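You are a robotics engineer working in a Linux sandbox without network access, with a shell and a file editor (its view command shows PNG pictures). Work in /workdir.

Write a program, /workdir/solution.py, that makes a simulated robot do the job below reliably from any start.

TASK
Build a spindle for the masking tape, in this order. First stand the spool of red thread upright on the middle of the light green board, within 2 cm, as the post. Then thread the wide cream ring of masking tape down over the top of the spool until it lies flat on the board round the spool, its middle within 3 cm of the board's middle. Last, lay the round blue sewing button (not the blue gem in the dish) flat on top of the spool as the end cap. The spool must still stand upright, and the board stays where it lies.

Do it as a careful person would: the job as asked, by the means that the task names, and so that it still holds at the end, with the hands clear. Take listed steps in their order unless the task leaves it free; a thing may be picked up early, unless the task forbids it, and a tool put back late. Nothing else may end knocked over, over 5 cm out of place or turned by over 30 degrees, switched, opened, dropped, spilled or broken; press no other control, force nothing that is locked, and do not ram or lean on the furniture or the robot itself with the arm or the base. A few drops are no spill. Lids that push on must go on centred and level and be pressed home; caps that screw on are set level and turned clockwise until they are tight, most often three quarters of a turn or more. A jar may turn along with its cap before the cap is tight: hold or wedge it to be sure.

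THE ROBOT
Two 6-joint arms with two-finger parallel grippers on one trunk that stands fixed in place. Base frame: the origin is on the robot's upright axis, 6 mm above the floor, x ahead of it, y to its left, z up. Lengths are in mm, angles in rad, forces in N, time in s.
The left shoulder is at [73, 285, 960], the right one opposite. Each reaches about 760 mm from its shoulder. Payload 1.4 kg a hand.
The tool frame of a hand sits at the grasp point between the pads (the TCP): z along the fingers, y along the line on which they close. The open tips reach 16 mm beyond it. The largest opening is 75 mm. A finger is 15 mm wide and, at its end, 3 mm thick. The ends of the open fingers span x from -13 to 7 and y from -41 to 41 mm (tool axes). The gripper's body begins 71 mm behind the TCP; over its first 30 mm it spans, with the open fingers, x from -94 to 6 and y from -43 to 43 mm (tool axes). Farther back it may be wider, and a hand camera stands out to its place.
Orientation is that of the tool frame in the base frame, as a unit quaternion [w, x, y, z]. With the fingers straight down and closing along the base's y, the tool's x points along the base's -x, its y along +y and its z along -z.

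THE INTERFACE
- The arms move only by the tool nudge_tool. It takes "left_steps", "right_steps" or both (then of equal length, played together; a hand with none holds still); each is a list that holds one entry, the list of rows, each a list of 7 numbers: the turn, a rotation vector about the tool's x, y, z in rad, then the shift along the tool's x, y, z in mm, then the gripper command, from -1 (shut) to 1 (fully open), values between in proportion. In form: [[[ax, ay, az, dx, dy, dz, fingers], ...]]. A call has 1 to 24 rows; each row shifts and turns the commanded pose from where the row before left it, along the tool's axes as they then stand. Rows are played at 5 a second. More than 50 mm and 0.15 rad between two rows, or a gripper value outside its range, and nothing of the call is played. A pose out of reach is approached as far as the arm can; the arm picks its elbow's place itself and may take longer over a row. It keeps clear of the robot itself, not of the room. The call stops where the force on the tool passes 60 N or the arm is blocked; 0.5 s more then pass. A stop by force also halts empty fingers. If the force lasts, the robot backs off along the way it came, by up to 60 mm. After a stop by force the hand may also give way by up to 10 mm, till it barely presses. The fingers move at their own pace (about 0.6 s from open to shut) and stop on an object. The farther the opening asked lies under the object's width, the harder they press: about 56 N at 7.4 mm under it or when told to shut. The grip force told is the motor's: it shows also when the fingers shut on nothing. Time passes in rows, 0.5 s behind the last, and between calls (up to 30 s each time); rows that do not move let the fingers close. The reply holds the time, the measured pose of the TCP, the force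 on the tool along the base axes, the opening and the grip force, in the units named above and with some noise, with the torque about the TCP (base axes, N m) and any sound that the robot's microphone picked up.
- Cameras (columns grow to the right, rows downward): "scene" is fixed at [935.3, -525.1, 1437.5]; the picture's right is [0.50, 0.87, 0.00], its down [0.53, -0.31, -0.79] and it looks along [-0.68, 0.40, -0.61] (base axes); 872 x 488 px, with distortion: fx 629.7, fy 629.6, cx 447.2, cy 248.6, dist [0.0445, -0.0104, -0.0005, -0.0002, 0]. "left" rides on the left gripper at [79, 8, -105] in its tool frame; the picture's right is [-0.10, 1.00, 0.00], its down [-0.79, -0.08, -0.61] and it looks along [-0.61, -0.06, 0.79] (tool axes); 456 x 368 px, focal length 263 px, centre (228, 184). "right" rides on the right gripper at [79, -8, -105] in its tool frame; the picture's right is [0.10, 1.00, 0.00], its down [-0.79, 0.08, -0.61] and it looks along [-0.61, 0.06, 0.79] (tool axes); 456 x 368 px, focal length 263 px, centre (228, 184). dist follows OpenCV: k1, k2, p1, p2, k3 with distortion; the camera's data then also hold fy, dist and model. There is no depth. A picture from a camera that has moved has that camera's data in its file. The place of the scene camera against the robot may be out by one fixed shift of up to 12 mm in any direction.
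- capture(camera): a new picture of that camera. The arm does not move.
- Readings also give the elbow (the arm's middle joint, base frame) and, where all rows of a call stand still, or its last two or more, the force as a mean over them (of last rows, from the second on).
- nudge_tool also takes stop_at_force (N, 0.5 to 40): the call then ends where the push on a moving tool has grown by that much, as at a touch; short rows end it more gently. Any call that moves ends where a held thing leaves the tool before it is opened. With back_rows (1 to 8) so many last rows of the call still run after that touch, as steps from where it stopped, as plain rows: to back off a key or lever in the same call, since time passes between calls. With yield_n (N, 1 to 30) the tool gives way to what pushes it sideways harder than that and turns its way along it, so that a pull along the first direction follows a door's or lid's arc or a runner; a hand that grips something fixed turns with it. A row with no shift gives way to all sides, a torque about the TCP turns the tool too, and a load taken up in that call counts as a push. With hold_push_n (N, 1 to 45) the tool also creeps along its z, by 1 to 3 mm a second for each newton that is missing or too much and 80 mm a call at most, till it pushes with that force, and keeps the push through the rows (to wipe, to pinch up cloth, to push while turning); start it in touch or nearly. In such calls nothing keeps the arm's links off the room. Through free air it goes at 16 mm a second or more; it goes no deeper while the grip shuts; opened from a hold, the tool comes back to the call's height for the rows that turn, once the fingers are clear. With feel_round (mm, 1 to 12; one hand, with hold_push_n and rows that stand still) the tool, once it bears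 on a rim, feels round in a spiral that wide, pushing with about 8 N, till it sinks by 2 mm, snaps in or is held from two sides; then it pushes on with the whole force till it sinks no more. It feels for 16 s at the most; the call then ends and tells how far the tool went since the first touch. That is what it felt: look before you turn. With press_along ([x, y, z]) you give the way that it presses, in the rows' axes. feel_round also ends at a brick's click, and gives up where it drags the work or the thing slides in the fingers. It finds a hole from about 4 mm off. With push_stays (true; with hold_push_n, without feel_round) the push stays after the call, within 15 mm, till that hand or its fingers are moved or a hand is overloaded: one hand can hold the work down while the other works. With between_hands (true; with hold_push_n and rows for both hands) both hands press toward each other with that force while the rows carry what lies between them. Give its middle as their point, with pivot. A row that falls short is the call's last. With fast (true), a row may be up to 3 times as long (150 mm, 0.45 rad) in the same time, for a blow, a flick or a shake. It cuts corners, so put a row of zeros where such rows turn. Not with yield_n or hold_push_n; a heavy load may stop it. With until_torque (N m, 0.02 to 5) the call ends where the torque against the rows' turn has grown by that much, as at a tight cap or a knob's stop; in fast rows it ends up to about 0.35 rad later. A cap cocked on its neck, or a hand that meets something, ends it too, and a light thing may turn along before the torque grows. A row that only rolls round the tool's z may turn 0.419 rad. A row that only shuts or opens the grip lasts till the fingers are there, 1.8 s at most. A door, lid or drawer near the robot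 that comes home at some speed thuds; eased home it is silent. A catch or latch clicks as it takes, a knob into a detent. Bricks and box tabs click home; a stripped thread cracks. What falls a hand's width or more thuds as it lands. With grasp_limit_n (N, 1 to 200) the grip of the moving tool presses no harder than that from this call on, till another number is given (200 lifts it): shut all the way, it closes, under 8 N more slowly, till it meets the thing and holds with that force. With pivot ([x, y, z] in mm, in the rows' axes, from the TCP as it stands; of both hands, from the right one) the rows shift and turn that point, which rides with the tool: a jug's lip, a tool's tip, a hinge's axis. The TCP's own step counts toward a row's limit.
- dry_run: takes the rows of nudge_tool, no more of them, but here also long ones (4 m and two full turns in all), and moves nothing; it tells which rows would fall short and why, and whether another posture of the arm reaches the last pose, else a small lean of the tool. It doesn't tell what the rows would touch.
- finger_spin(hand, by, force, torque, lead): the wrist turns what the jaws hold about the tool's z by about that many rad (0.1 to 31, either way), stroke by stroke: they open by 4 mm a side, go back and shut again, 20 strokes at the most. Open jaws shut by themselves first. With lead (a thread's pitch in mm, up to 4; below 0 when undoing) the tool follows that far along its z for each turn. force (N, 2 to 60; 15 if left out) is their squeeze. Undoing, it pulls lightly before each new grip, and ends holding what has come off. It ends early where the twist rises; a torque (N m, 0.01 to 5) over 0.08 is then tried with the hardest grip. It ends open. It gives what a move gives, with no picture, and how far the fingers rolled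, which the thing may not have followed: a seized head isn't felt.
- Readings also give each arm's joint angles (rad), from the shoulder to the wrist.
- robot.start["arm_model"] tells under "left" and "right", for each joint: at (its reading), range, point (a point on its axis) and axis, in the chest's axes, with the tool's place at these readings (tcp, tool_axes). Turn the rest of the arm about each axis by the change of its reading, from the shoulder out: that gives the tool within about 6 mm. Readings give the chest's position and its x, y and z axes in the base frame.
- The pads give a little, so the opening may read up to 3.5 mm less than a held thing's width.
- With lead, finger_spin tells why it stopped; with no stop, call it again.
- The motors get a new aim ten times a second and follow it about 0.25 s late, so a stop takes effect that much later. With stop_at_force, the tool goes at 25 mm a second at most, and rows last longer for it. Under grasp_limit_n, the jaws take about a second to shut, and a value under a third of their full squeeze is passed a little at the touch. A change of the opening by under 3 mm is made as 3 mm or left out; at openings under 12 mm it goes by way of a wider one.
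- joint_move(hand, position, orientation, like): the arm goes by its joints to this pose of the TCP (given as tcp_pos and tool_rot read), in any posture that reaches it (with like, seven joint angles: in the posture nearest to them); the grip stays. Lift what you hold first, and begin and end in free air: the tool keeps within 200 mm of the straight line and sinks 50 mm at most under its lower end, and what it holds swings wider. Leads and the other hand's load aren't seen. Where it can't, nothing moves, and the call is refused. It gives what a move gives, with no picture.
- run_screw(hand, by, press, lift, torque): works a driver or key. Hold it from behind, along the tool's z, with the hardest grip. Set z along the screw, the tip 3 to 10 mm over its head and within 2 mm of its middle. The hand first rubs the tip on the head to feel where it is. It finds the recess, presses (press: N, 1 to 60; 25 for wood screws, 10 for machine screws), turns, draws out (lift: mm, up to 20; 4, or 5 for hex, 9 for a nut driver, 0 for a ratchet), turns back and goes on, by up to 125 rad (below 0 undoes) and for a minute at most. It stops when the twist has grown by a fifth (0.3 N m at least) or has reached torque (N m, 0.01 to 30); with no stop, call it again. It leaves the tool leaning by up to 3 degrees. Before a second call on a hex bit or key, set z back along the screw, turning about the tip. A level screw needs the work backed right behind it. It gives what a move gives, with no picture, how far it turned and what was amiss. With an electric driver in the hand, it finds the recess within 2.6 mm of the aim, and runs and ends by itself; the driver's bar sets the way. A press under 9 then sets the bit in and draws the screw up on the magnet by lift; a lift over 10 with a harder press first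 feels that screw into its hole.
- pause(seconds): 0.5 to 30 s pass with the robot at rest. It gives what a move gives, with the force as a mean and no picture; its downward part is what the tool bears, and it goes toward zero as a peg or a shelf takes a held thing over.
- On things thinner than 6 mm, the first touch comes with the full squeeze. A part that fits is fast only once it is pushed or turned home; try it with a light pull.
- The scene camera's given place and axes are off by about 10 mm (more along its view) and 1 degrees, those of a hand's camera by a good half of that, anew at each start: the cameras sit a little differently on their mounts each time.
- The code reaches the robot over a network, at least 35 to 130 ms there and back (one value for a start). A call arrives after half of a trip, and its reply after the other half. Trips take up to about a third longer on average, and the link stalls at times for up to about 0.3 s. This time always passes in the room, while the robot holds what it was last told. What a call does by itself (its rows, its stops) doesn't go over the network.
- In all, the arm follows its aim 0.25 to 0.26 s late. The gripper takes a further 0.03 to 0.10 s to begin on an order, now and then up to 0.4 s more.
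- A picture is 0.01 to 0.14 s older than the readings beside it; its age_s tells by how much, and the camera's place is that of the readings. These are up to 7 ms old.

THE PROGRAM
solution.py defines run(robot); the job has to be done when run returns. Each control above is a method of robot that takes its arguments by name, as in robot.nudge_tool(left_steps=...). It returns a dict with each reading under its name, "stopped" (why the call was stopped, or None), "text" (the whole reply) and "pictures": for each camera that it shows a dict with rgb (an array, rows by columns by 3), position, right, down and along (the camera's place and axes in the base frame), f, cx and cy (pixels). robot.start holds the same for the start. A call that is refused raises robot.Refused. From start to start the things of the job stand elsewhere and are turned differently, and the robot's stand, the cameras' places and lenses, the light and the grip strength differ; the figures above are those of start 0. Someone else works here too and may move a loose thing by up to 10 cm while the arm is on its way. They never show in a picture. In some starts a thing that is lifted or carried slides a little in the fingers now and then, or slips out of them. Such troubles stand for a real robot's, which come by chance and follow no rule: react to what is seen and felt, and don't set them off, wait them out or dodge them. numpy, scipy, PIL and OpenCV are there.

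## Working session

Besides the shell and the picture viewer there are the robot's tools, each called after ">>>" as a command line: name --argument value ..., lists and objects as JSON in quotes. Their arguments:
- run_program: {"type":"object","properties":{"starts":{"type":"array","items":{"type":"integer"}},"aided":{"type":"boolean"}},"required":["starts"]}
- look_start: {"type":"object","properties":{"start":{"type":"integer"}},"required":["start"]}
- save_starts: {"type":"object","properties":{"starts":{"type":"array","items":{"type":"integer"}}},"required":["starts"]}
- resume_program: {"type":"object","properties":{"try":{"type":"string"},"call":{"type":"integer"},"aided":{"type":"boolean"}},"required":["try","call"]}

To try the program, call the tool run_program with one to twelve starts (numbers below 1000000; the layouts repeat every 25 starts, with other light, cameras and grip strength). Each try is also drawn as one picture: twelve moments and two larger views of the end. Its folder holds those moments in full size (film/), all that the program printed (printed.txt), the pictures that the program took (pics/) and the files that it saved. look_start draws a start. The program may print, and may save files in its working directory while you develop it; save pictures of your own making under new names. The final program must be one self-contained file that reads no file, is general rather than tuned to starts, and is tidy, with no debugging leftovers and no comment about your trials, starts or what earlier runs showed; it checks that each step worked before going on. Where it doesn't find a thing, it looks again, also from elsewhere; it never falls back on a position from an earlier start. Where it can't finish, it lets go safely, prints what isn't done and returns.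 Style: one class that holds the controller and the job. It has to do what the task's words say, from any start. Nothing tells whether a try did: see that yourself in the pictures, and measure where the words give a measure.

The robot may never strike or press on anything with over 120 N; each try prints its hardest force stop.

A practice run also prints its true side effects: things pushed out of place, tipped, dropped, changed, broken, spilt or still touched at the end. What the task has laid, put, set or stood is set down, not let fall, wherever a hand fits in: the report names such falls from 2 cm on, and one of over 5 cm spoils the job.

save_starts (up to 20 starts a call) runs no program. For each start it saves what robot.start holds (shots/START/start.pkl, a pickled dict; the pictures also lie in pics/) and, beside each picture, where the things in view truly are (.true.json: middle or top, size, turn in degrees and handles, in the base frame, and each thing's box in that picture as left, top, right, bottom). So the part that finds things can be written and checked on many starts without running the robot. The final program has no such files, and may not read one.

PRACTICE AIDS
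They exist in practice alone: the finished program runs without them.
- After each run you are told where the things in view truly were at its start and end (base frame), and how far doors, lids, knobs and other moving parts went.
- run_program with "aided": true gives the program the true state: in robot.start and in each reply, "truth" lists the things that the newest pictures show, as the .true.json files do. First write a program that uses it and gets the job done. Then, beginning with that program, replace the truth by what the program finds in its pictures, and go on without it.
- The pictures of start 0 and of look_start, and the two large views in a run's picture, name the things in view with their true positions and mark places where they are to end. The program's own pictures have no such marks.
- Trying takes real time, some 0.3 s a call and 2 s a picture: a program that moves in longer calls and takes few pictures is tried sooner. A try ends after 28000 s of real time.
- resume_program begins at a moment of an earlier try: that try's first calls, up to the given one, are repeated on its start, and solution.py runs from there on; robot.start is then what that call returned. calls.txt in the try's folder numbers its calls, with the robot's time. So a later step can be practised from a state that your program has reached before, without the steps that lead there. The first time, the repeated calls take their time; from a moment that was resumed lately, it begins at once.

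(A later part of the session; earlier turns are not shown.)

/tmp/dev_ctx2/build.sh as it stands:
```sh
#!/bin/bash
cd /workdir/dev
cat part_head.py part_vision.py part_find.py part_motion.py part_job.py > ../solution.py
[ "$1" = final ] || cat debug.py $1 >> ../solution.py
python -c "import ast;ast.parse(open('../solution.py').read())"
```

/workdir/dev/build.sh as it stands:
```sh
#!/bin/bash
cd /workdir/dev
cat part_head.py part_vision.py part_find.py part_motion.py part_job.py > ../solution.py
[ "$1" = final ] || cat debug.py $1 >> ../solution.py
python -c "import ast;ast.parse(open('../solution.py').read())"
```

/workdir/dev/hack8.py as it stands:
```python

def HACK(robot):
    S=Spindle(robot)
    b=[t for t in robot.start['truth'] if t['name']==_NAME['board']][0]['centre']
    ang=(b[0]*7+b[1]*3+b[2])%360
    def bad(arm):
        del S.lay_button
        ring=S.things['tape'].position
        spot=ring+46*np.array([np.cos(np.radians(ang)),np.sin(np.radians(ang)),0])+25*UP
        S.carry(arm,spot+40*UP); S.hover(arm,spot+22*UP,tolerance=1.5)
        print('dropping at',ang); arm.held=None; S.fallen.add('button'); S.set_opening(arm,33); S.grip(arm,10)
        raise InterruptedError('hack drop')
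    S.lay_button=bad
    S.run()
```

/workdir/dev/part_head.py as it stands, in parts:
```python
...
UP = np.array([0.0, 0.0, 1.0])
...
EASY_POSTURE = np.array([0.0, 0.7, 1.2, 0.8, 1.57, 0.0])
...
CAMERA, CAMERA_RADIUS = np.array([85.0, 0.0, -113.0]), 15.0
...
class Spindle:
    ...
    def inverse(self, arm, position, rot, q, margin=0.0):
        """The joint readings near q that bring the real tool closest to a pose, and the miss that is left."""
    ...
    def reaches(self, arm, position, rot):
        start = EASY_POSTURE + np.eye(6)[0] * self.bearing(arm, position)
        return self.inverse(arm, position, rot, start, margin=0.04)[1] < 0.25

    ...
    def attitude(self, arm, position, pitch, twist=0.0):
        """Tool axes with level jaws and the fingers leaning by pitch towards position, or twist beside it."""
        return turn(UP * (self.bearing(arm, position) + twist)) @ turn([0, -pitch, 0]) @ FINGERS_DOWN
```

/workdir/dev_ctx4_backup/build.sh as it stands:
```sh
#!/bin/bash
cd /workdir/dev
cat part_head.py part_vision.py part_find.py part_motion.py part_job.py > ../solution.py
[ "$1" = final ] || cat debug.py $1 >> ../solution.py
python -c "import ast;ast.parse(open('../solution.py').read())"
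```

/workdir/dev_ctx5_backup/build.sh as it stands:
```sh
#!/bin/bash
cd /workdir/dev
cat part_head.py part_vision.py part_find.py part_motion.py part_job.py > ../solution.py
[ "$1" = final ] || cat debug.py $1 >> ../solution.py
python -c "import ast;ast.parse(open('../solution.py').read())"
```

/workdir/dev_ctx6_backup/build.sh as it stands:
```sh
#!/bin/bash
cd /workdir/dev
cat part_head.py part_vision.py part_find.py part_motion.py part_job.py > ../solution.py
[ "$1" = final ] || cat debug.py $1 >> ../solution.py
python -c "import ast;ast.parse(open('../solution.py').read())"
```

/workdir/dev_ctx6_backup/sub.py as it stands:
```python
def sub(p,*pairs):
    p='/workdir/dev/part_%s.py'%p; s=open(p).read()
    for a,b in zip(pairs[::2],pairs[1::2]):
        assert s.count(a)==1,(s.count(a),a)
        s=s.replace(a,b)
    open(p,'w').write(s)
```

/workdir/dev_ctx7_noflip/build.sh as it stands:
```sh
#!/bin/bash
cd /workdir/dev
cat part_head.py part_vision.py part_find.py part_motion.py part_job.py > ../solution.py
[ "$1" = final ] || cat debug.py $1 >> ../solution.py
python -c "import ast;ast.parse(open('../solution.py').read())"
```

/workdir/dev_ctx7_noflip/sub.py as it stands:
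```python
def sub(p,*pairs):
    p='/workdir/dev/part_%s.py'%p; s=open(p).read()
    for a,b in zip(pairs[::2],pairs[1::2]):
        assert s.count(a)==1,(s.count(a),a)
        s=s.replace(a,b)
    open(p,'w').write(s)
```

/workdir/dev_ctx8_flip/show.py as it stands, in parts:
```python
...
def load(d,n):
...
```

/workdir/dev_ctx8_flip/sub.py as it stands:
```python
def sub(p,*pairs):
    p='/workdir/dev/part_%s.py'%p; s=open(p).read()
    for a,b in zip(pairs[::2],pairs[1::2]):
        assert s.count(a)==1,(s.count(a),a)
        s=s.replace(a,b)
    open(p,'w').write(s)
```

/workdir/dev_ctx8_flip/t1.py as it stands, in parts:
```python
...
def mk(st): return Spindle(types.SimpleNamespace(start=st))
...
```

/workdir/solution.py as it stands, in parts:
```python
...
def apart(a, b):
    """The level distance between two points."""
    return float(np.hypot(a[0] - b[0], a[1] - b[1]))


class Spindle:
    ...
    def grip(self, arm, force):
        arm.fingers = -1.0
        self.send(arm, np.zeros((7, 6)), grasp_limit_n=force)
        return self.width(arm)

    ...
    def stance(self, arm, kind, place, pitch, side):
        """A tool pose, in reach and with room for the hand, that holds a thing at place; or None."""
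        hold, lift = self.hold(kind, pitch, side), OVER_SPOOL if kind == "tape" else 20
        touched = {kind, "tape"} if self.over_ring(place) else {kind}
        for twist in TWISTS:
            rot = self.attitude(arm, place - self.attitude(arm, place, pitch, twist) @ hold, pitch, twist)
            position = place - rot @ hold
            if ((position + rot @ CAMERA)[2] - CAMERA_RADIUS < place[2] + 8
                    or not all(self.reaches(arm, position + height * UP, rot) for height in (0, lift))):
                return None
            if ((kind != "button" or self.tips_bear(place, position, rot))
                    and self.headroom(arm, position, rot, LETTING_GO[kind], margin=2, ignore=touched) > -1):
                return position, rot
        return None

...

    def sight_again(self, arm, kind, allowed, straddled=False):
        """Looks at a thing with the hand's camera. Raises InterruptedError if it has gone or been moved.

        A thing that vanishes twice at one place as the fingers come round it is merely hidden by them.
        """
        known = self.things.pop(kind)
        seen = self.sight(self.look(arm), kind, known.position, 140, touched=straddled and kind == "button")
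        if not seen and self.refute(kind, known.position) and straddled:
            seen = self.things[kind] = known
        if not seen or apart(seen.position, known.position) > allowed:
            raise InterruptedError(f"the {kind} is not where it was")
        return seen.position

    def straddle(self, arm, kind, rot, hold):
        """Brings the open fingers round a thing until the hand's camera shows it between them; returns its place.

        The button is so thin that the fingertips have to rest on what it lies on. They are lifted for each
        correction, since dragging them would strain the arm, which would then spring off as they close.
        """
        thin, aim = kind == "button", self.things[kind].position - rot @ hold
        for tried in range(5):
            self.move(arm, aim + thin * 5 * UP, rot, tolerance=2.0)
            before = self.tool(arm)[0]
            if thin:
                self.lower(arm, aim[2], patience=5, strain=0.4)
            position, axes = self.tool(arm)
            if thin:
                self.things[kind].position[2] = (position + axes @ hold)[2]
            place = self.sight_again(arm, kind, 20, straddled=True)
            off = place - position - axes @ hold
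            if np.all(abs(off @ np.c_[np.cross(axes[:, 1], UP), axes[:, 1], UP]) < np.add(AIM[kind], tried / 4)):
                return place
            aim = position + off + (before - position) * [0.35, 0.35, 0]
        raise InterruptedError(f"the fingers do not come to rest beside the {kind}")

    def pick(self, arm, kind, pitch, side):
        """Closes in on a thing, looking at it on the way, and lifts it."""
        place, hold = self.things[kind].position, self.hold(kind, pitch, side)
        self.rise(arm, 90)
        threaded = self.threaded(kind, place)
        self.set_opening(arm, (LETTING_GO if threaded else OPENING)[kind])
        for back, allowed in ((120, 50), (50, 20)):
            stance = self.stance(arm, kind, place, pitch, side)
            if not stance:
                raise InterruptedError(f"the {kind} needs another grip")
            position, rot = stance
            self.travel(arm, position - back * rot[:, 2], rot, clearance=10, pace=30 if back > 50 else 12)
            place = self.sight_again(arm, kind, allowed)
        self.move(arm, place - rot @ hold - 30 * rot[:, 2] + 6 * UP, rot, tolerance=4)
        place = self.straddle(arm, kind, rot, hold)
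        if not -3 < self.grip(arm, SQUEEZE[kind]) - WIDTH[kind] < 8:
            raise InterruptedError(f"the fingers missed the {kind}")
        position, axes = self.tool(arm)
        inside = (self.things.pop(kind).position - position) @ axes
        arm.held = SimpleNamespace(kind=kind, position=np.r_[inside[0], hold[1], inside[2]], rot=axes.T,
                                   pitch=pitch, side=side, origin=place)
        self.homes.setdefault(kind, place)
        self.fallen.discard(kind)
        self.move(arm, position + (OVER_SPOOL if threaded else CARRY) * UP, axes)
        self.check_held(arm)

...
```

```bash
cd /workdir && cat > /tmp/e.py <<'EOF'
exec(open('dev/sub.py').read())
sub('job',
'''    def sight_again(self, arm, kind, allowed, straddled=False):''','''    def sight_again(self, arm, kind, first=False, touched=False):''',
'''as the fingers come round it is merely hidden by them.''','''after the first look is merely hidden by the fingers or by glare.''',
'''touched=straddled and kind == "button")''','''touched)''',
'''known.position) and straddled:''','''known.position) and not first:''',
'''known.position) > allowed:''','''known.position) > (50 if first else 20):''',
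'''self.sight_again(arm, kind, 20, straddled=True)''','''self.sight_again(arm, kind, touched=thin)''',
'''for back, allowed in ((120, 50), (50, 20)):''','''for back, first in ((120, True), (50, False)):''',
'''pace=30 if back > 50 else 12)
            place = self.sight_again(arm, kind, allowed)''','''pace=30 if first else 12)
            place = self.sight_again(arm, kind, first)''',
'''        if not -3 < self.grip(''','''        del self.things[kind]
        if not -3 < self.grip(''',
'''inside = (self.things.pop(kind).position - position) @ axes''','''inside = (place - position) @ axes''')
EOF
python /tmp/e.py; sed -i 's/S.carry(arm,spot+40\*UP); S.hover(arm,spot+22\*UP,tolerance=1.5)/S.carry(arm,spot+50*UP); S.travel(arm,*S.carrying(arm,spot+30*UP),clearance=8); S.check_held(arm); S.settle(arm,*S.carrying(arm,spot+30*UP),1.5)/' dev/hack8.py; dev/build.sh; grep -n "def sight_again" -A62 solution.py
```

```text
893:    def sight_again(self, arm, kind, first=False, touched=False):
894-        """Looks at a thing with the hand's camera. Raises InterruptedError if it has gone or been moved.
895-
896-        A thing that vanishes twice at one place after the first look is merely hidden by the fingers or by glare.
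897-        """
898-        known = self.things.pop(kind)
899-        seen = self.sight(self.look(arm), kind, known.position, 140, touched)
900-        if not seen and self.refute(kind, known.position) and not first:
901-            seen = self.things[kind] = known
902-        if not seen or apart(seen.position, known.position) > (50 if first else 20):
903-            raise InterruptedError(f"the {kind} is not where it was")
904-        return seen.position
905-
906-    def straddle(self, arm, kind, rot, hold):
907-        """Brings the open fingers round a thing until the hand's camera shows it between them; returns its place.
908-
909-        The button is so thin that the fingertips have to rest on what it lies on. They are lifted for each
910-        correction, since dragging them would strain the arm, which would then spring off as they close.
911-        """
912-        thin, aim = kind == "button", self.things[kind].position - rot @ hold
913-        for tried in range(5):
914-            self.move(arm, aim + thin * 5 * UP, rot, tolerance=2.0)
915-            before = self.tool(arm)[0]
916-            if thin:
917-                self.lower(arm, aim[2], patience=5, strain=0.4)
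918-            position, axes = self.tool(arm)
919-            if thin:
920-                self.things[kind].position[2] = (position + axes @ hold)[2]
921-            place = self.sight_again(arm, kind, touched=thin)
922-            off = place - position - axes @ hold
923-            if np.all(abs(off @ np.c_[np.cross(axes[:, 1], UP), axes[:, 1], UP]) < np.add(AIM[kind], tried / 4)):
924-                return place
925-            aim = position + off + (before - position) * [0.35, 0.35, 0]
926-        raise InterruptedError(f"the fingers do not come to rest beside the {kind}")
927-
928-    def pick(self, arm, kind, pitch, side):
929-        """Closes in on a thing, looking at it on the way, and lifts it."""
930-        place, hold = self.things[kind].position, self.hold(kind, pitch, side)
931-        self.rise(arm, 90)
932-        threaded = self.threaded(kind, place)
933-        self.set_opening(arm, (LETTING_GO if threaded else OPENING)[kind])
934-        for back, first in ((120, True), (50, False)):
935-            stance = self.stance(arm, kind, place, pitch, side)
936-            if not stance:
937-                raise InterruptedError(f"the {kind} needs another grip")
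938-            position, rot = stance
939-            self.travel(arm, position - back * rot[:, 2], rot, clearance=10, pace=30 if first else 12)
940-            place = self.sight_again(arm, kind, first)
941-        self.move(arm, place - rot @ hold - 30 * rot[:, 2] + 6 * UP, rot, tolerance=4)
942-        place = self.straddle(arm, kind, rot, hold)
943-        del self.things[kind]
944-        if not -3 < self.grip(arm, SQUEEZE[kind]) - WIDTH[kind] < 8:
945-            raise InterruptedError(f"the fingers missed the {kind}")
946-        position, axes = self.tool(arm)
947-        inside = (place - position) @ axes
948-        arm.held = SimpleNamespace(kind=kind, position=np.r_[inside[0], hold[1], inside[2]], rot=axes.T,
949-                                   pitch=pitch, side=side, origin=place)
950-        self.homes.setdefault(kind, place)
951-        self.fallen.discard(kind)
952-        self.move(arm, position + (OVER_SPOOL if threaded else CARRY) * UP, axes)
953-        self.check_held(arm)
954-
955-    def check_held(self, arm):
```

>>> run_program --starts '[5033,5001,5036,5037,5038,5039,5031,5034,5053,5054,5058,5060]' --aided true

```text
start 5033: the program ran to its end; ended at 153 s after 109 calls; force stops 0; side effects: none; picture: runs/038_start5033/film.png
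truly, at the start (base frame, mm): thread spool middle [618.0, -230.0, 795.0], turned -49.0 degrees; small green backdrop board middle [514.0, -8.0, 776.0], turned 94.0 degrees; masking tape middle [542.0, -402.0, 786.0], turned 58.0 degrees; button middle [403.0, 117.0, 776.0], turned -114.0 degrees; spoon middle [696.0, -51.0, 783.0], turned -86.0 degrees; water bead pouch middle [737.0, -300.0, 780.0]; orange tape liner middle [717.0, -414.0, 784.0], its own corners [[665.0, -388.0, 784.0], [665.0, -440.0, 784.0], [769.0, -439.0, 784.0], [769.0, -388.0, 784.0]], 100% lying open
truly, at the end (base frame, mm): thread spool middle [516.0, -6.0, 799.0], turned -24.0 degrees; small green backdrop board middle [514.0, -8.0, 776.0], turned 94.0 degrees; masking tape middle [513.0, -1.0, 790.0], turned 111.0 degrees; button middle [517.0, -5.0, 823.0], turned -92.0 degrees
truly, parts that move: rubber roll turns from 0 (shut) to 360 (open) degrees: 0 at the start, 0 to 0 on the way, 0 at the end
The spindle is built.
calls 109 real 193

start 5001: the program ran to its end; ended at 157 s after 115 calls; force stops 0; side effects: none; picture: runs/038_start5001/film.png
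truly, at the start (base frame, mm): thread spool middle [601.0, -379.0, 798.0], turned -166.0 degrees; small green backdrop board middle [491.0, -23.0, 779.0], turned -93.0 degrees; masking tape middle [435.0, -271.0, 789.0], turned -38.0 degrees; button middle [531.0, 270.0, 778.0], turned -13.0 degrees
truly, at the end (base frame, mm): thread spool middle [497.0, -19.0, 802.0], turned -120.0 degrees; small green backdrop board middle [491.0, -23.0, 779.0], turned -93.0 degrees; masking tape middle [496.0, -12.0, 793.0], turned -8.0 degrees; button middle [498.0, -21.0, 825.0], turned -45.0 degrees; spoon middle [667.0, -67.0, 786.0], turned -87.0 degrees
truly, parts that move: kitchen scale tare button slides from 0 (shut) to 2 (open) mm: -0 at the start, -0 to -0 on the way, -0 at the end; rubber roll turns from 0 (shut) to 360 (open) degrees: 0 at the start, 0 to 0 on the way, 0 at the end
The spindle is built.
calls 115 real 203

start 5036: the program ran to its end; ended at 156 s after 121 calls; force stops 0; side effects: none; picture: runs/038_start5036/film.png
truly, at the start (base frame, mm): thread spool middle [583.0, -101.0, 799.0], turned -8.0 degrees; small green backdrop board middle [468.0, 46.0, 780.0], turned -89.0 degrees; masking tape middle [537.0, -315.0, 790.0], turned 2.0 degrees; button middle [409.0, 305.0, 780.0], turned -12.0 degrees; spoon middle [633.0, 49.0, 787.0], turned -81.0 degrees; soaking bowl middle [695.0, 220.0, 807.0], turned -89.0 degrees
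truly, at the end (base frame, mm): thread spool middle [471.0, 49.0, 803.0], turned 11.0 degrees; small green backdrop board middle [468.0, 46.0, 780.0], turned -89.0 degrees; masking tape middle [468.0, 54.0, 794.0], turned 54.0 degrees; button middle [470.0, 48.0, 827.0], turned -43.0 degrees; soaking bowl middle [695.0, 220.0, 807.0], turned -89.0 degrees
truly, parts that move: kitchen scale tare button slides from 0 (shut) to 2 (open) mm: -0 at the start, -0 to -0 on the way, -0 at the end
Trying again: the button is not where it was
The spindle is built.
calls 121 real 210

start 5037: the program ran to its end; ended at 169 s after 129 calls; force stops 0; side effects: none; picture: runs/038_start5037/film.png
truly, at the start (base frame, mm): thread spool middle [640.0, -211.0, 811.0], turned 103.0 degrees; small green backdrop board middle [460.0, -8.0, 792.0], turned -102.0 degrees; masking tape middle [519.0, -430.0, 802.0], turned -89.0 degrees; button middle [490.0, 278.0, 792.0], turned 118.0 degrees
truly, at the end (base frame, mm): thread spool middle [465.0, -6.0, 815.0], turned 129.0 degrees; small green backdrop board middle [460.0, -8.0, 792.0], turned -102.0 degrees; masking tape middle [458.0, -5.0, 806.0], turned -35.0 degrees; button middle [465.0, -7.0, 839.0], turned 88.0 degrees
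truly, parts that move: rubber roll turns from 0 (shut) to 360 (open) degrees: 0 at the start, 0 to 0 on the way, 0 at the end; kitchen scale tare button slides from 0 (shut) to 2 (open) mm: -0 at the start, -0 to -0 on the way, -0 at the end
Trying again: the button is not where it was
The spindle is built.
calls 129 real 216

start 5038: the program ran to its end; ended at 192 s after 140 calls; force stops 0; side effects: none; picture: runs/038_start5038/film.png
truly, at the start (base frame, mm): thread spool middle [571.0, -194.0, 800.0], turned -131.0 degrees; small green backdrop board middle [431.0, 89.0, 780.0], turned 105.0 degrees; masking tape middle [425.0, -274.0, 791.0], turned -123.0 degrees; button middle [353.0, 316.0, 780.0], turned 46.0 degrees; spoon middle [616.0, 52.0, 787.0], turned -80.0 degrees; soaking bowl middle [675.0, 224.0, 808.0], turned -88.0 degrees
truly, at the end (base frame, mm): thread spool middle [431.0, 88.0, 804.0], turned -96.0 degrees; small green backdrop board middle [431.0, 89.0, 780.0], turned 105.0 degrees; masking tape middle [429.0, 95.0, 795.0], turned -71.0 degrees; button middle [431.0, 87.0, 827.0], turned 13.0 degrees; soaking bowl middle [675.0, 224.0, 808.0], turned -88.0 degrees
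truly, parts that move: rubber roll turns from 0 (shut) to 360 (open) degrees: 0 at the start, 0 to 0 on the way, 0 at the end; kitchen scale tare button slides from 0 (shut) to 2 (open) mm: -0 at the start, -0 to -0 on the way, -0 at the end
Trying again: the tape is not where it was
The spindle is built.
calls 140 real 231

start 5039: the program ran to its end; ended at 160 s after 121 calls; force stops 0; side effects: none; picture: runs/038_start5039/film.png
truly, at the start (base frame, mm): thread spool middle [717.0, -208.0, 809.0], turned 16.0 degrees; small green backdrop board middle [551.0, 56.0, 790.0], turned 101.0 degrees; masking tape middle [551.0, -229.0, 800.0], turned -108.0 degrees; button middle [496.0, 271.0, 790.0], turned 17.0 degrees
truly, at the end (base frame, mm): thread spool middle [552.0, 56.0, 813.0], turned 41.0 degrees; small green backdrop board middle [551.0, 56.0, 790.0], turned 101.0 degrees; masking tape middle [553.0, 65.0, 804.0], turned -78.0 degrees; button middle [555.0, 55.0, 837.0], turned -6.0 degrees
truly, parts that move: kitchen scale tare button slides from 0 (shut) to 2 (open) mm: -0 at the start, -0 to -0 on the way, -0 at the end; rubber roll turns from 0 (shut) to 360 (open) degrees: 0 at the start, 0 to 0 on the way, 0 at the end
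The spindle is built.
calls 121 real 196

start 5031: the program ran to its end; ended at 173 s after 131 calls; force stops 0; side effects: none; picture: runs/038_start5031/film.png
truly, at the start (base frame, mm): thread spool middle [722.0, -231.0, 804.0], turned 46.0 degrees; small green backdrop board middle [597.0, 115.0, 785.0], turned -105.0 degrees; masking tape middle [601.0, -281.0, 795.0], turned -166.0 degrees; button middle [618.0, 353.0, 785.0], turned -150.0 degrees
truly, at the end (base frame, mm): thread spool middle [594.0, 112.0, 808.0], turned 98.0 degrees; small green backdrop board middle [597.0, 115.0, 785.0], turned -105.0 degrees; masking tape middle [594.0, 119.0, 799.0], turned -129.0 degrees; button middle [596.0, 111.0, 832.0], turned -175.0 degrees
truly, parts that move: rubber roll turns from 0 (shut) to 360 (open) degrees: 0 at the start, 0 to 0 on the way, 0 at the end; kitchen scale tare button slides from 0 (shut) to 2 (open) mm: -0 at the start, -0 to -0 on the way, -0 at the end
The spindle is built.
calls 131 real 213

start 5034: the program ran to its end; ended at 173 s after 133 calls; force stops 0; side effects: none; picture: runs/038_start5034/film.png
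truly, at the start (base frame, mm): thread spool middle [653.0, -268.0, 803.0], turned 5.0 degrees; small green backdrop board middle [567.0, 23.0, 784.0], turned -107.0 degrees; masking tape middle [517.0, -294.0, 794.0], turned -69.0 degrees; button middle [674.0, 244.0, 783.0], turned 136.0 degrees
truly, at the end (base frame, mm): thread spool middle [573.0, 26.0, 807.0], turned 34.0 degrees; small green backdrop board middle [567.0, 23.0, 784.0], turned -107.0 degrees; masking tape middle [573.0, 33.0, 798.0], turned -33.0 degrees; button middle [574.0, 24.0, 830.0], turned 114.0 degrees
truly, parts that move: rubber roll turns from 0 (shut) to 360 (open) degrees: 0 at the start, 0 to 0 on the way, 0 at the end; kitchen scale tare button slides from 0 (shut) to 2 (open) mm: -0 at the start, -0 to -0 on the way, -0 at the end
The spindle is built.
calls 133 real 217

start 5053: the program ran to its end; ended at 161 s after 115 calls; force stops 0; side effects: none; picture: runs/038_start5053/film.png
truly, at the start (base frame, mm): thread spool middle [670.0, -219.0, 804.0], turned 30.0 degrees; small green backdrop board middle [582.0, 36.0, 784.0], turned -121.0 degrees; masking tape middle [551.0, -293.0, 795.0], turned 41.0 degrees; button middle [516.0, 297.0, 784.0], turned 70.0 degrees
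truly, at the end (base frame, mm): thread spool middle [588.0, 38.0, 808.0], turned 54.0 degrees; small green backdrop board middle [582.0, 36.0, 784.0], turned -121.0 degrees; masking tape middle [589.0, 45.0, 799.0], turned 77.0 degrees; button middle [591.0, 37.0, 831.0], turned 45.0 degrees
truly, parts that move: rubber roll turns from 0 (shut) to 360 (open) degrees: 0 at the start, 0 to 0 on the way, 0 at the end; kitchen scale tare button slides from 0 (shut) to 2 (open) mm: -0 at the start, -0 to -0 on the way, -0 at the end
The spindle is built.
calls 115 real 195

start 5054: the program ran to its end; ended at 205 s after 154 calls; force stops 0; side effects: none; picture: runs/038_start5054/film.png
truly, at the start (base frame, mm): thread spool middle [705.0, -81.0, 792.0], turned 138.0 degrees; small green backdrop board middle [450.0, 51.0, 773.0], turned 125.0 degrees; masking tape middle [529.0, -316.0, 783.0], turned 89.0 degrees; button middle [384.0, 384.0, 773.0], turned 158.0 degrees; spoon middle [658.0, 70.0, 780.0], turned -76.0 degrees
truly, at the end (base frame, mm): thread spool middle [450.0, 51.0, 796.0], turned 161.0 degrees; small green backdrop board middle [450.0, 51.0, 773.0], turned 125.0 degrees; masking tape middle [447.0, 57.0, 787.0], turned 138.0 degrees; button middle [449.0, 52.0, 820.0], turned 112.0 degrees; soaking bowl middle [705.0, 246.0, 800.0], turned -84.0 degrees
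truly, parts that move: rubber roll turns from 0 (shut) to 360 (open) degrees: 0 at the start, 0 to 0 on the way, 0 at the end; kitchen scale tare button slides from 0 (shut) to 2 (open) mm: -0 at the start, -0 to -0 on the way, -0 at the end
The spindle is built.
calls 154 real 239

start 5058: the program ran to its end; ended at 139 s after 105 calls; force stops 0; side effects: none; picture: runs/038_start5058/film.png
truly, at the start (base frame, mm): thread spool middle [618.0, -230.0, 795.0], turned -49.0 degrees; small green backdrop board middle [514.0, -8.0, 776.0], turned 94.0 degrees; masking tape middle [542.0, -402.0, 786.0], turned 58.0 degrees; button middle [403.0, 117.0, 776.0], turned -114.0 degrees
truly, at the end (base frame, mm): thread spool middle [516.0, -8.0, 799.0], turned -24.0 degrees; small green backdrop board middle [514.0, -8.0, 776.0], turned 94.0 degrees; masking tape middle [515.0, -2.0, 790.0], turned 104.0 degrees; button middle [516.0, -8.0, 823.0], turned -93.0 degrees
truly, parts that move: rubber roll turns from 0 (shut) to 360 (open) degrees: 0 at the start, 0 to 0 on the way, 0 at the end
The spindle is built.
calls 105 real 176

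start 5060: the program ran to its end; ended at 155 s after 120 calls; force stops 0; side effects: none; picture: runs/038_start5060/film.png
truly, at the start (base frame, mm): thread spool middle [520.0, -152.0, 793.0], turned -61.0 degrees; small green backdrop board middle [460.0, 37.0, 773.0], turned -92.0 degrees; masking tape middle [481.0, -266.0, 784.0], turned 103.0 degrees; button middle [466.0, 239.0, 773.0], turned 18.0 degrees; spoon middle [625.0, 31.0, 780.0], turned -84.0 degrees; soaking bowl middle [696.0, 198.0, 801.0], turned -92.0 degrees
truly, at the end (base frame, mm): thread spool middle [462.0, 38.0, 797.0], turned -38.0 degrees; small green backdrop board middle [460.0, 37.0, 773.0], turned -92.0 degrees; masking tape middle [460.0, 45.0, 788.0], turned 139.0 degrees; button middle [461.0, 38.0, 820.0], turned -7.0 degrees; soaking bowl middle [696.0, 198.0, 801.0], turned -92.0 degrees
The spindle is built.
calls 120 real 196
```

```bash
cd /workdir && mkdir -p dev_ctx8 && cp dev/*.py dev_ctx8/ && dev/build.sh final && wc -l solution.py && awk 'length>120{print FILENAME": "FNR}' solution.py; python -m pyflakes solution.py 2>&1 | head; grep -n -i -E "open\(|pickle|truth|debug|start [0-9]|trial|print\(" solution.py; python - <<'EOF'
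import ast,re
s=open('/workdir/solution.py').read(); t=ast.parse(s)
names=[n.name for n in ast.walk(t) if isinstance(n,ast.FunctionDef)]+[x.id for n in t.body if isinstance(n,ast.Assign) for y in n.targets for x in ast.walk(y) if isinstance(x,ast.Name)]
print('unused',[n for n in names if len(re.findall(r'\b'+n+r'\b',s))<2])
print('classes',[n.name for n in ast.walk(t) if isinstance(n,ast.ClassDef)])
print('longest',sorted([(n.end_lineno-n.lineno,n.name) for n in ast.walk(t) if isinstance(n,ast.FunctionDef)])[-4:])
EOF
grep -n "knowing where things are" -A45 solution.py; grep -n "def tips_bear" -A45 solution.py
```

```text
1180 solution.py
python3.13: No module named pyflakes
1157:                print("Trying again:", setback)
1176:        print(outcome)
unused ['__init__']
classes ['Spindle']
longest [(22, 'look'), (25, 'calibrate'), (25, 'pick'), (37, 'fit')]
676:    # ------------------------------------------------------------------ knowing where things are
677-
678-    def floor(self, position):
679-        """The point on the board or the table under a position."""
680-        board = self.things["board"]
681-        on_board = np.all(abs((position - board.position) @ board.rot)[:2] < BOARD_HALF)
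682-        return np.r_[position[:2], self.table + HEIGHT["board"] * on_board]
683-
684-    def over_ring(self, position, margin=0.0):
685-        """Whether a position is over the ring's wall."""
686-        ring = self.things.get("tape")
687-        return bool(ring) and HOLE_RADIUS + margin < apart(position, ring.position) < RADIUS["tape"] - margin
688-
689-    def perch(self, view, place):
690-        """Where the line of sight to a place meets the top of the ring, or else the place itself."""
691-        top = self.cast(view, self.project(view, place), self.things["tape"].position[2] + HEIGHT["tape"])
692-        return top if top[2] > place[2] + 10 and self.over_ring(top) else place
693-
694-    def sight(self, view, kind, near=None, within=40.0, touched=False):
695-        """Looks for a thing, anywhere or near a place, and notes where it is; touched if its level has been felt."""
696-        def spread(place):
697-            level = LEVEL_SPREAD + bool(view.arm) * LEVEL_SLOPE * apart(place, self.things["board"].position)
698-            return np.array([30, 30, 0.5 if touched else level, 0, 0, 0])
699-
700-        if near is None:
701-            places = [self.floor(place) for place in self.guesses(view, kind, self.table)]
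702-        else:
703-            places = [near] + [place if apart(place, near) < 25 else self.floor(place)
704-                               for place in self.guesses(view, kind, near[2]) if apart(place, near) < within]
705-        if kind == "button" and "tape" in self.things:
706-            places = [self.perch(view, place) for place in places]
707-        refuted = [] if view.arm else self.refuted[kind]
708-        fits = [self.fit(view, kind, place, LEVEL, spread(place)) for place in places
709-                if self.nearby(place) and all(apart(place, wrong) > 25 for wrong in refuted)]
710-        fits = [seen for seen in fits if seen and seen.score > (0.6 if near is None else 0.52) and seen.share > 0.4]
711-        if not fits:
712-            return None
713-        self.things[kind] = max(fits, key=lambda seen: seen.share)
714-        return self.things[kind]
715-
716-    def scene_views(self):
717-        """The scene camera's view as it is, and then with the arms drawn back to two places."""
718-        yield self.look()
719-        for outward in (0.0, 0.9):
720-            for arm in self.arms:
721-                self.park(arm, outward)
852:    def tips_bear(self, place, position, rot):
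853-        """Whether the open fingertips, in this tool pose, bear on what the button at place lies on."""
854-        def tips(beside, *aheads):
855-            return [position + rot @ (TIP + [x, y * (OPENING["button"] / 2 + beside), 0])
856-                    for x in aheads for y in (-1, 1)]
857-
858-        if self.over_ring(place):
859-            return any(self.over_ring(tip, margin=5) for tip in tips(1, 0))
860-        return all(self.floor(tip)[2] <= self.floor(place)[2] for tip in tips(6, -14, 4))
861-
862-    def stance(self, arm, kind, place, pitch, side):
863-        """A tool pose, in reach and with room for the hand, that holds a thing at place; or None."""
864-        hold, lift = self.hold(kind, pitch, side), OVER_SPOOL if kind == "tape" else 20
865-        touched = {kind, "tape"} if self.over_ring(place) else {kind}
866-        for twist in TWISTS:
867-            rot = self.attitude(arm, place - self.attitude(arm, place, pitch, twist) @ hold, pitch, twist)
868-            position = place - rot @ hold
869-            if ((position + rot @ CAMERA)[2] - CAMERA_RADIUS < place[2] + 8
870-                    or not all(self.reaches(arm, position + height * UP, rot) for height in (0, lift))):
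871-                return None
872-            if ((kind != "button" or self.tips_bear(place, position, rot))
873-                    and self.headroom(arm, position, rot, LETTING_GO[kind], margin=2, ignore=touched) > -1):
874-                return position, rot
875-        return None
876-
877-    def plan(self, kind, place, goal):
878-        """The arm, pitch and side that take a thing from place to goal most steeply, with reach to spare; or None."""
879-        options = []
880-        for arm in self.arms:
881-            usual = np.sign(self.bearing(arm, place) - self.bearing(arm, goal)) or 1.0
882-            if self.threaded(kind, place):
883-                usual = np.sign(self.bearing(arm, self.goal("tape")) - self.bearing(arm, place)) or 1.0
884-            for side in (usual, -usual) if kind == "tape" else (usual,):
885-                serving = (pitch for pitch in PITCHES
886-                           if all(self.stance(arm, kind, end, pitch, side) for end in (place, goal)))
887-                pitches = list(islice(serving, 5))
888-                if pitches:
889-                    options.append((arm, pitches[len(pitches) // 2], side))
890-                    break
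891-        return min(options, key=lambda option: option[1], default=None)
892-
893-    def sight_again(self, arm, kind, first=False, touched=False):
894-        """Looks at a thing with the hand's camera. Raises InterruptedError if it has gone or been moved.
895-
896-        A thing that vanishes twice at one place after the first look is merely hidden by the fingers or by glare.
897-        """
```

```bash
cd /workdir && python - <<'EOF'
exec(open('dev/sub.py').read())
sub('job','place if apart(place, near) < 25 else','place if apart(place, near) < 15 else')
EOF
dev/build.sh final && md5sum solution.py
```

```text
15b758c7e97a78da4139f7706ba4624d  solution.py
```

>>> run_program --starts '[15,16,17,18,19,20,21,22,23,24]'

```text
start 15: the program ran to its end; ended at 64 s after 37 calls; force stops 0; side effects: none; picture: runs/039_start15/film.png
truly, at the start (base frame, mm): thread spool middle [733.0, -43.0, 809.0], turned -144.0 degrees; small green backdrop board middle [546.0, 107.0, 790.0], turned -92.0 degrees; masking tape middle [592.0, -224.0, 800.0], turned -35.0 degrees; button middle [534.0, 332.0, 790.0], turned 42.0 degrees
truly, at the end (base frame, mm): thread spool middle [733.0, -43.0, 809.0], turned -144.0 degrees; small green backdrop board middle [546.0, 107.0, 790.0], turned -92.0 degrees; masking tape middle [592.0, -224.0, 800.0], turned -35.0 degrees; button middle [534.0, 332.0, 790.0], turned 42.0 degrees
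truly, parts that move: kitchen scale tare button slides from 0 (shut) to 2 (open) mm: -0 at the start, -0 to -0 on the way, -0 at the end
Not placed: spool, tape, button (the spool is out of reach).

start 16: the program ran to its end; ended at 170 s after 127 calls; force stops 0; side effects: none; picture: runs/039_start16/film.png
truly, at the start (base frame, mm): thread spool middle [614.0, -154.0, 796.0], turned 120.0 degrees; small green backdrop board middle [435.0, -30.0, 777.0], turned 92.0 degrees; masking tape middle [409.0, -341.0, 787.0], turned 64.0 degrees; button middle [463.0, 281.0, 777.0], turned -119.0 degrees; spoon middle [617.0, -8.0, 784.0], turned -83.0 degrees; orange tape liner middle [691.0, -340.0, 785.0], its own corners [[637.0, -318.0, 785.0], [640.0, -369.0, 785.0], [745.0, -363.0, 785.0], [742.0, -312.0, 785.0]], 100% lying open; water bead pouch middle [705.0, -226.0, 781.0]; clear phone case middle [705.0, -339.0, 780.0], turned -87.0 degrees; phone middle [705.0, -339.0, 780.0], turned -87.0 degrees
truly, at the end (base frame, mm): thread spool middle [440.0, -26.0, 800.0], turned 142.0 degrees; small green backdrop board middle [435.0, -30.0, 777.0], turned 92.0 degrees; masking tape middle [435.0, -20.0, 791.0], turned 109.0 degrees; button middle [442.0, -28.0, 824.0], turned -156.0 degrees; orange tape liner middle [691.0, -340.0, 785.0], its own corners [[637.0, -318.0, 785.0], [640.0, -369.0, 785.0], [745.0, -363.0, 785.0], [742.0, -312.0, 785.0]], 100% lying open; clear phone case middle [705.0, -339.0, 780.0], turned -87.0 degrees; soaking bowl middle [685.0, 161.0, 804.0], turned -91.0 degrees; phone middle [705.0, -339.0, 780.0], turned -87.0 degrees; water bead pouch middle [705.0, -226.0, 781.0]; spoon middle [617.0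, -8.0, 784.0], turned -83.0 degrees
truly, parts that move: kitchen scale tare button slides from 0 (shut) to 2 (open) mm: -0 at the start, -0 to -0 on the way, -0 at the end; rubber roll turns from 0 (shut) to 360 (open) degrees: 0 at the start, 0 to 0 on the way, 0 at the end; phone power key slides from 0 (shut) to 0 (open) mm: -0 at the start, -0 to -0 on the way, -0 at the end
The spindle is built.

start 17: the program ran to its end; ended at 188 s after 144 calls; force stops 0; side effects: none; picture: runs/039_start17/film.png
truly, at the start (base frame, mm): thread spool middle [650.0, -264.0, 805.0], turned 148.0 degrees; small green backdrop board middle [575.0, -2.0, 786.0], turned 91.0 degrees; masking tape middle [534.0, -241.0, 796.0], turned -161.0 degrees; button middle [488.0, 208.0, 786.0], turned 6.0 degrees
truly, at the end (base frame, mm): thread spool middle [578.0, 1.0, 809.0], turned 174.0 degrees; small green backdrop board middle [575.0, -2.0, 786.0], turned 91.0 degrees; masking tape middle [578.0, 5.0, 800.0], turned -135.0 degrees; button middle [580.0, 0.0, 833.0], turned -14.0 degrees
truly, parts that move: rubber roll turns from 0 (shut) to 360 (open) degrees: 0 at the start, 0 to 0 on the way, 0 at the end; kitchen scale tare button slides from 0 (shut) to 2 (open) mm: -0 at the start, -0 to -0 on the way, -0 at the end
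Trying again: the button is not where it was
The spindle is built.

start 18: the program ran to its end; ended at 195 s after 141 calls; force stops 0; side effects: none; picture: runs/039_start18/film.png
truly, at the start (base frame, mm): thread spool middle [491.0, -137.0, 795.0], turned 88.0 degrees; small green backdrop board middle [557.0, 107.0, 775.0], turned -88.0 degrees; masking tape middle [511.0, -268.0, 786.0], turned -115.0 degrees; button middle [516.0, 399.0, 775.0], turned 71.0 degrees
truly, at the end (base frame, mm): thread spool middle [560.0, 105.0, 799.0], turned 112.0 degrees; small green backdrop board middle [557.0, 107.0, 775.0], turned -88.0 degrees; masking tape middle [551.0, 110.0, 790.0], turned -78.0 degrees; button middle [561.0, 104.0, 822.0], turned 37.0 degrees
truly, parts that move: kitchen scale tare button slides from 0 (shut) to 2 (open) mm: -0 at the start, -0 to -0 on the way, -0 at the end
The spindle is built.

start 19: the program ran to its end; ended at 65 s after 37 calls; force stops 0; side effects: none; picture: runs/039_start19/film.png
truly, at the start (base frame, mm): thread spool middle [782.0, -225.0, 806.0], turned 136.0 degrees; small green backdrop board middle [592.0, -40.0, 787.0], turned -88.0 degrees; masking tape middle [571.0, -366.0, 797.0], turned 156.0 degrees; button middle [639.0, 195.0, 787.0], turned 96.0 degrees
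truly, at the end (base frame, mm): thread spool middle [782.0, -225.0, 806.0], turned 136.0 degrees; small green backdrop board middle [592.0, -40.0, 787.0], turned -88.0 degrees; masking tape middle [571.0, -366.0, 797.0], turned 156.0 degrees; button middle [639.0, 195.0, 787.0], turned 96.0 degrees
Not placed: spool, tape, button (the spool is out of reach).

start 20: the program ran to its end; ended at 191 s after 139 calls; force stops 0; side effects: none; picture: runs/039_start20/film.png
truly, at the start (base frame, mm): thread spool middle [654.0, -255.0, 800.0], turned 82.0 degrees; small green backdrop board middle [467.0, 131.0, 781.0], turned -68.0 degrees; masking tape middle [519.0, -267.0, 791.0], turned 32.0 degrees; button middle [366.0, 312.0, 781.0], turned 139.0 degrees; spoon middle [690.0, 60.0, 788.0], turned -79.0 degrees
truly, at the end (base frame, mm): thread spool middle [471.0, 138.0, 804.0], turned 123.0 degrees; small green backdrop board middle [467.0, 131.0, 781.0], turned -68.0 degrees; masking tape middle [470.0, 146.0, 795.0], turned 81.0 degrees; button middle [471.0, 137.0, 828.0], turned 115.0 degrees
truly, parts that move: rubber roll turns from 0 (shut) to 360 (open) degrees: 0 at the start, 0 to 0 on the way, 0 at the end; kitchen scale tare button slides from 0 (shut) to 2 (open) mm: -0 at the start, -0 to -0 on the way, -0 at the end
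Trying again: the tape is not where it was
The spindle is built.

start 21: the program ran to its end; ended at 161 s after 121 calls; force stops 0; side effects: none; picture: runs/039_start21/film.png
truly, at the start (base frame, mm): thread spool middle [718.0, -213.0, 805.0], turned 62.0 degrees; small green backdrop board middle [555.0, -23.0, 785.0], turned -93.0 degrees; masking tape middle [588.0, -306.0, 796.0], turned -85.0 degrees; button middle [484.0, 263.0, 785.0], turned -158.0 degrees
truly, at the end (base frame, mm): thread spool middle [556.0, -23.0, 809.0], turned 83.0 degrees; small green backdrop board middle [555.0, -23.0, 785.0], turned -93.0 degrees; masking tape middle [558.0, -13.0, 800.0], turned -50.0 degrees; button middle [557.0, -24.0, 832.0], turned 175.0 degrees
truly, parts that move: rubber roll turns from 0 (shut) to 360 (open) degrees: 0 at the start, 0 to 0 on the way, 0 at the end
The spindle is built.

start 22: the program ran to its end; ended at 87 s after 51 calls; force stops 0; side effects: none; picture: runs/039_start22/film.png
truly, at the start (base frame, mm): thread spool middle [752.0, -120.0, 807.0], turned -161.0 degrees; small green backdrop board middle [612.0, 109.0, 788.0], turned -179.0 degrees; masking tape middle [660.0, -372.0, 798.0], turned -21.0 degrees; button middle [714.0, 218.0, 787.0], turned 166.0 degrees
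truly, at the end (base frame, mm): thread spool middle [752.0, -120.0, 807.0], turned -161.0 degrees; small green backdrop board middle [612.0, 109.0, 788.0], turned -179.0 degrees; masking tape middle [660.0, -372.0, 798.0], turned -21.0 degrees; button middle [714.0, 218.0, 787.0], turned 166.0 degrees
truly, parts that move: kitchen scale tare button slides from 0 (shut) to 2 (open) mm: -0 at the start, -0 to -0 on the way, -0 at the end
Not placed: spool, tape, button (the spool is out of reach).

start 23: the program ran to its end; ended at 157 s after 119 calls; force stops 0; side effects: none; picture: runs/039_start23/film.png
truly, at the start (base frame, mm): thread spool middle [689.0, -147.0, 804.0], turned 11.0 degrees; small green backdrop board middle [569.0, 36.0, 785.0], turned -88.0 degrees; masking tape middle [641.0, -246.0, 795.0], turned 172.0 degrees; button middle [602.0, 220.0, 784.0], turned 64.0 degrees
truly, at the end (base frame, mm): thread spool middle [573.0, 41.0, 808.0], turned 30.0 degrees; small green backdrop board middle [569.0, 36.0, 785.0], turned -88.0 degrees; masking tape middle [575.0, 49.0, 799.0], turned -157.0 degrees; button middle [576.0, 39.0, 831.0], turned 48.0 degrees
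truly, parts that move: kitchen scale tare button slides from 0 (shut) to 2 (open) mm: -0 at the start, -0 to -0 on the way, -0 at the end
The spindle is built.

start 24: the program ran to its end; ended at 176 s after 141 calls; force stops 0; side effects: none; picture: runs/039_start24/film.png
truly, at the start (base frame, mm): thread spool middle [584.0, -143.0, 791.0], turned -174.0 degrees; small green backdrop board middle [424.0, 53.0, 772.0], turned -87.0 degrees; masking tape middle [425.0, -339.0, 782.0], turned 122.0 degrees; button middle [392.0, 268.0, 772.0], turned 173.0 degrees; spoon middle [589.0, 63.0, 779.0], turned -79.0 degrees; soaking bowl middle [644.0, 236.0, 800.0], turned -87.0 degrees
truly, at the end (base frame, mm): thread spool middle [427.0, 54.0, 795.0], turned -147.0 degrees; small green backdrop board middle [424.0, 53.0, 772.0], turned -87.0 degrees; masking tape middle [427.0, 61.0, 786.0], turned 176.0 degrees; button middle [427.0, 53.0, 819.0], turned 138.0 degrees; soaking bowl middle [644.0, 236.0, 800.0], turned -87.0 degrees; kitchen scale tare button middle [681.0, 344.0, 789.0], slid to -0.0 (shut 0.0, open 2.0)
truly, parts that move: kitchen scale tare button slides from 0 (shut) to 2 (open) mm: -0 at the start, -0 to -0 on the way, -0 at the end; rubber roll turns from 0 (shut) to 360 (open) degrees: 0 at the start, 0 to 0 on the way, 0 at the end
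Trying again: the button is not where it was
The spindle is built.
```

View /workdir/runs/039_start22/film.png

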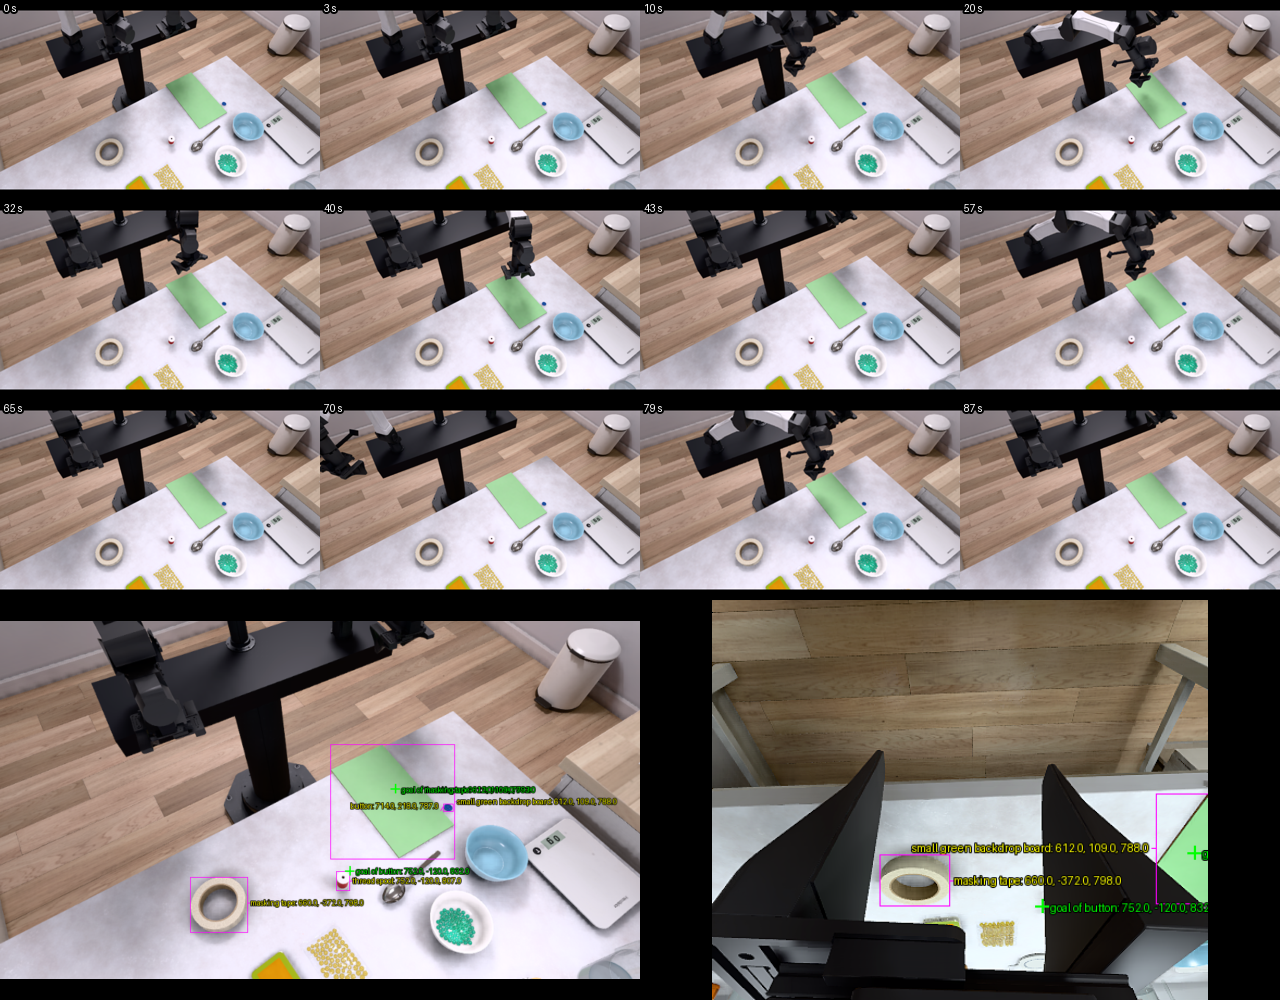

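>>> save_starts --starts '[15,19,22]'

```text
shots/15: start.pkl, pics/000_scene.true.json, pics/000_right.true.json, pics/000_left.true.json
shots/19: start.pkl, pics/000_scene.true.json, pics/000_right.true.json, pics/000_left.true.json
shots/22: start.pkl, pics/000_scene.true.json, pics/000_right.true.json, pics/000_left.true.json
```

```bash
cd /workdir && cat dev/t1.py | head -30; cat > dev/a3.py <<'EOF'
exec(open('/workdir/dev/t1.py').read())
S=mk(pickle.load(open('shots/0/start.pkl','rb'))); arm=S.arms[0]
print(arm.points.round(0),arm.axes.round(2),arm.low.round(2),arm.high.round(2),arm.zero,sep='\n')
table=788
for p in range(30,80,4):
    pitch=np.radians(p); out=[]
    hold=S.hold('spool',pitch,1)
    for low in (0.39,0.3,0.2,0.1):
        arm.low[2]=low; best=0
        for r in range(560,780,2):
            place=np.r_[arm.points[0][:2]+[r,0],table]; rot=S.attitude(arm,place,pitch); pos=place-rot@hold
            if S.reaches(arm,pos,rot) and S.reaches(arm,pos+20*UP,rot): best=r; q=S.inverse(arm,pos,rot,EASY_POSTURE)[0]
        out.append(best)
    print(p,out,'cam clearance %.0f'%((pos+rot@CAMERA)[2]-15-table),'tcp h %.0f'%(pos[2]-table),q.round(2))
EOF
python dev/a3.py
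```

```text
import sys,pickle,json,types; sys.path.insert(0,'dev')
exec(open('dev/part_head.py').read()+open('dev/part_vision.py').read()+open('dev/part_find.py').read()+open('dev/part_motion.py').read()+open('dev/part_job.py').read())
np.set_printoptions(suppress=True,precision=2,linewidth=220)
def mk(st): return Spindle(types.SimpleNamespace(start=st))
def draw(S,view,kind,f,im=None,sc=2,col=(255,0,255)):
    if im is None: im=cv2.resize(view.rgb.clip(0,255).astype(np.uint8),None,fx=sc,fy=sc,interpolation=cv2.INTER_CUBIC)
    pts,n=S.outline(view,kind,f.position,f.rot); px=(S.project(view,f.position+pts@f.rot.T)+.5)*sc
    for u,v in px.astype(int):
        if 0<=u<im.shape[1] and 0<=v<im.shape[0]: im[v,u]=col
    return im
[[  60. -300.  919.]
 [  73. -315.  960.]
 [  82. -326. 1224.]
 [ 246. -518. 1213.]
 [ 272. -548. 1139.]
 [ 246. -519. 1104.]]
[[ 0.    0.    1.  ]
 [ 0.76  0.65  0.  ]
 [ 0.76  0.65  0.  ]
 [ 0.76  0.65  0.  ]
 [-0.65  0.76 -0.01]
 [-0.   -0.01 -1.  ]]
[-2.54 -1.5   0.39 -1.5   0.07 -2.02]
[2.98 2.02 3.01 1.5  3.07 2.02]
[-0.86  0.05  1.8   1.28  1.58 -0.86]
30 [604, 606, 608, 608] cam clearance 73 tcp h 32 [0.   1.25 0.53 0.84 1.57 0.  ]
34 [622, 624, 626, 628] cam clearance 63 tcp h 32 [0.   1.31 0.44 0.8  1.57 0.  ]
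38 [638, 640, 644, 644] cam clearance 53 tcp h 32 [0.   1.31 0.47 0.7  1.57 0.  ]
42 [654, 658, 660, 662] cam clearance 44 tcp h 31 [0.   1.35 0.41 0.64 1.57 0.  ]
46 [672, 674, 676, 678] cam clearance 34 tcp h 31 [0.   1.38 0.4  0.56 1.57 0.  ]
50 [686, 688, 692, 692] cam clearance 23 tcp h 31 [0.   1.38 0.44 0.45 1.57 0.  ]
54 [700, 702, 706, 706] cam clearance 13 tcp h 31 [0.   1.41 0.44 0.36 1.57 0.  ]
58 [712, 716, 718, 720] cam clearance 3 tcp h 30 [0.   1.46 0.38 0.29 1.57 0.  ]
62 [726, 728, 730, 732] cam clearance -7 tcp h 30 [0.   1.49 0.37 0.2  1.57 0.  ]
66 [738, 740, 742, 742] cam clearance -17 tcp h 29 [0.   1.51 0.39 0.09 1.57 0.  ]
70 [746, 748, 750, 752] cam clearance -27 tcp h 29 [0.   1.57 0.31 0.03 1.57 0.  ]
74 [754, 756, 758, 760] cam clearance -37 tcp h 29 [ 0.    1.64  0.25 -0.03  1.57  0.  ]
78 [758, 762, 764, 764] cam clearance -46 tcp h 28 [ 0.    1.59  0.4  -0.21  1.57  0.  ]
```

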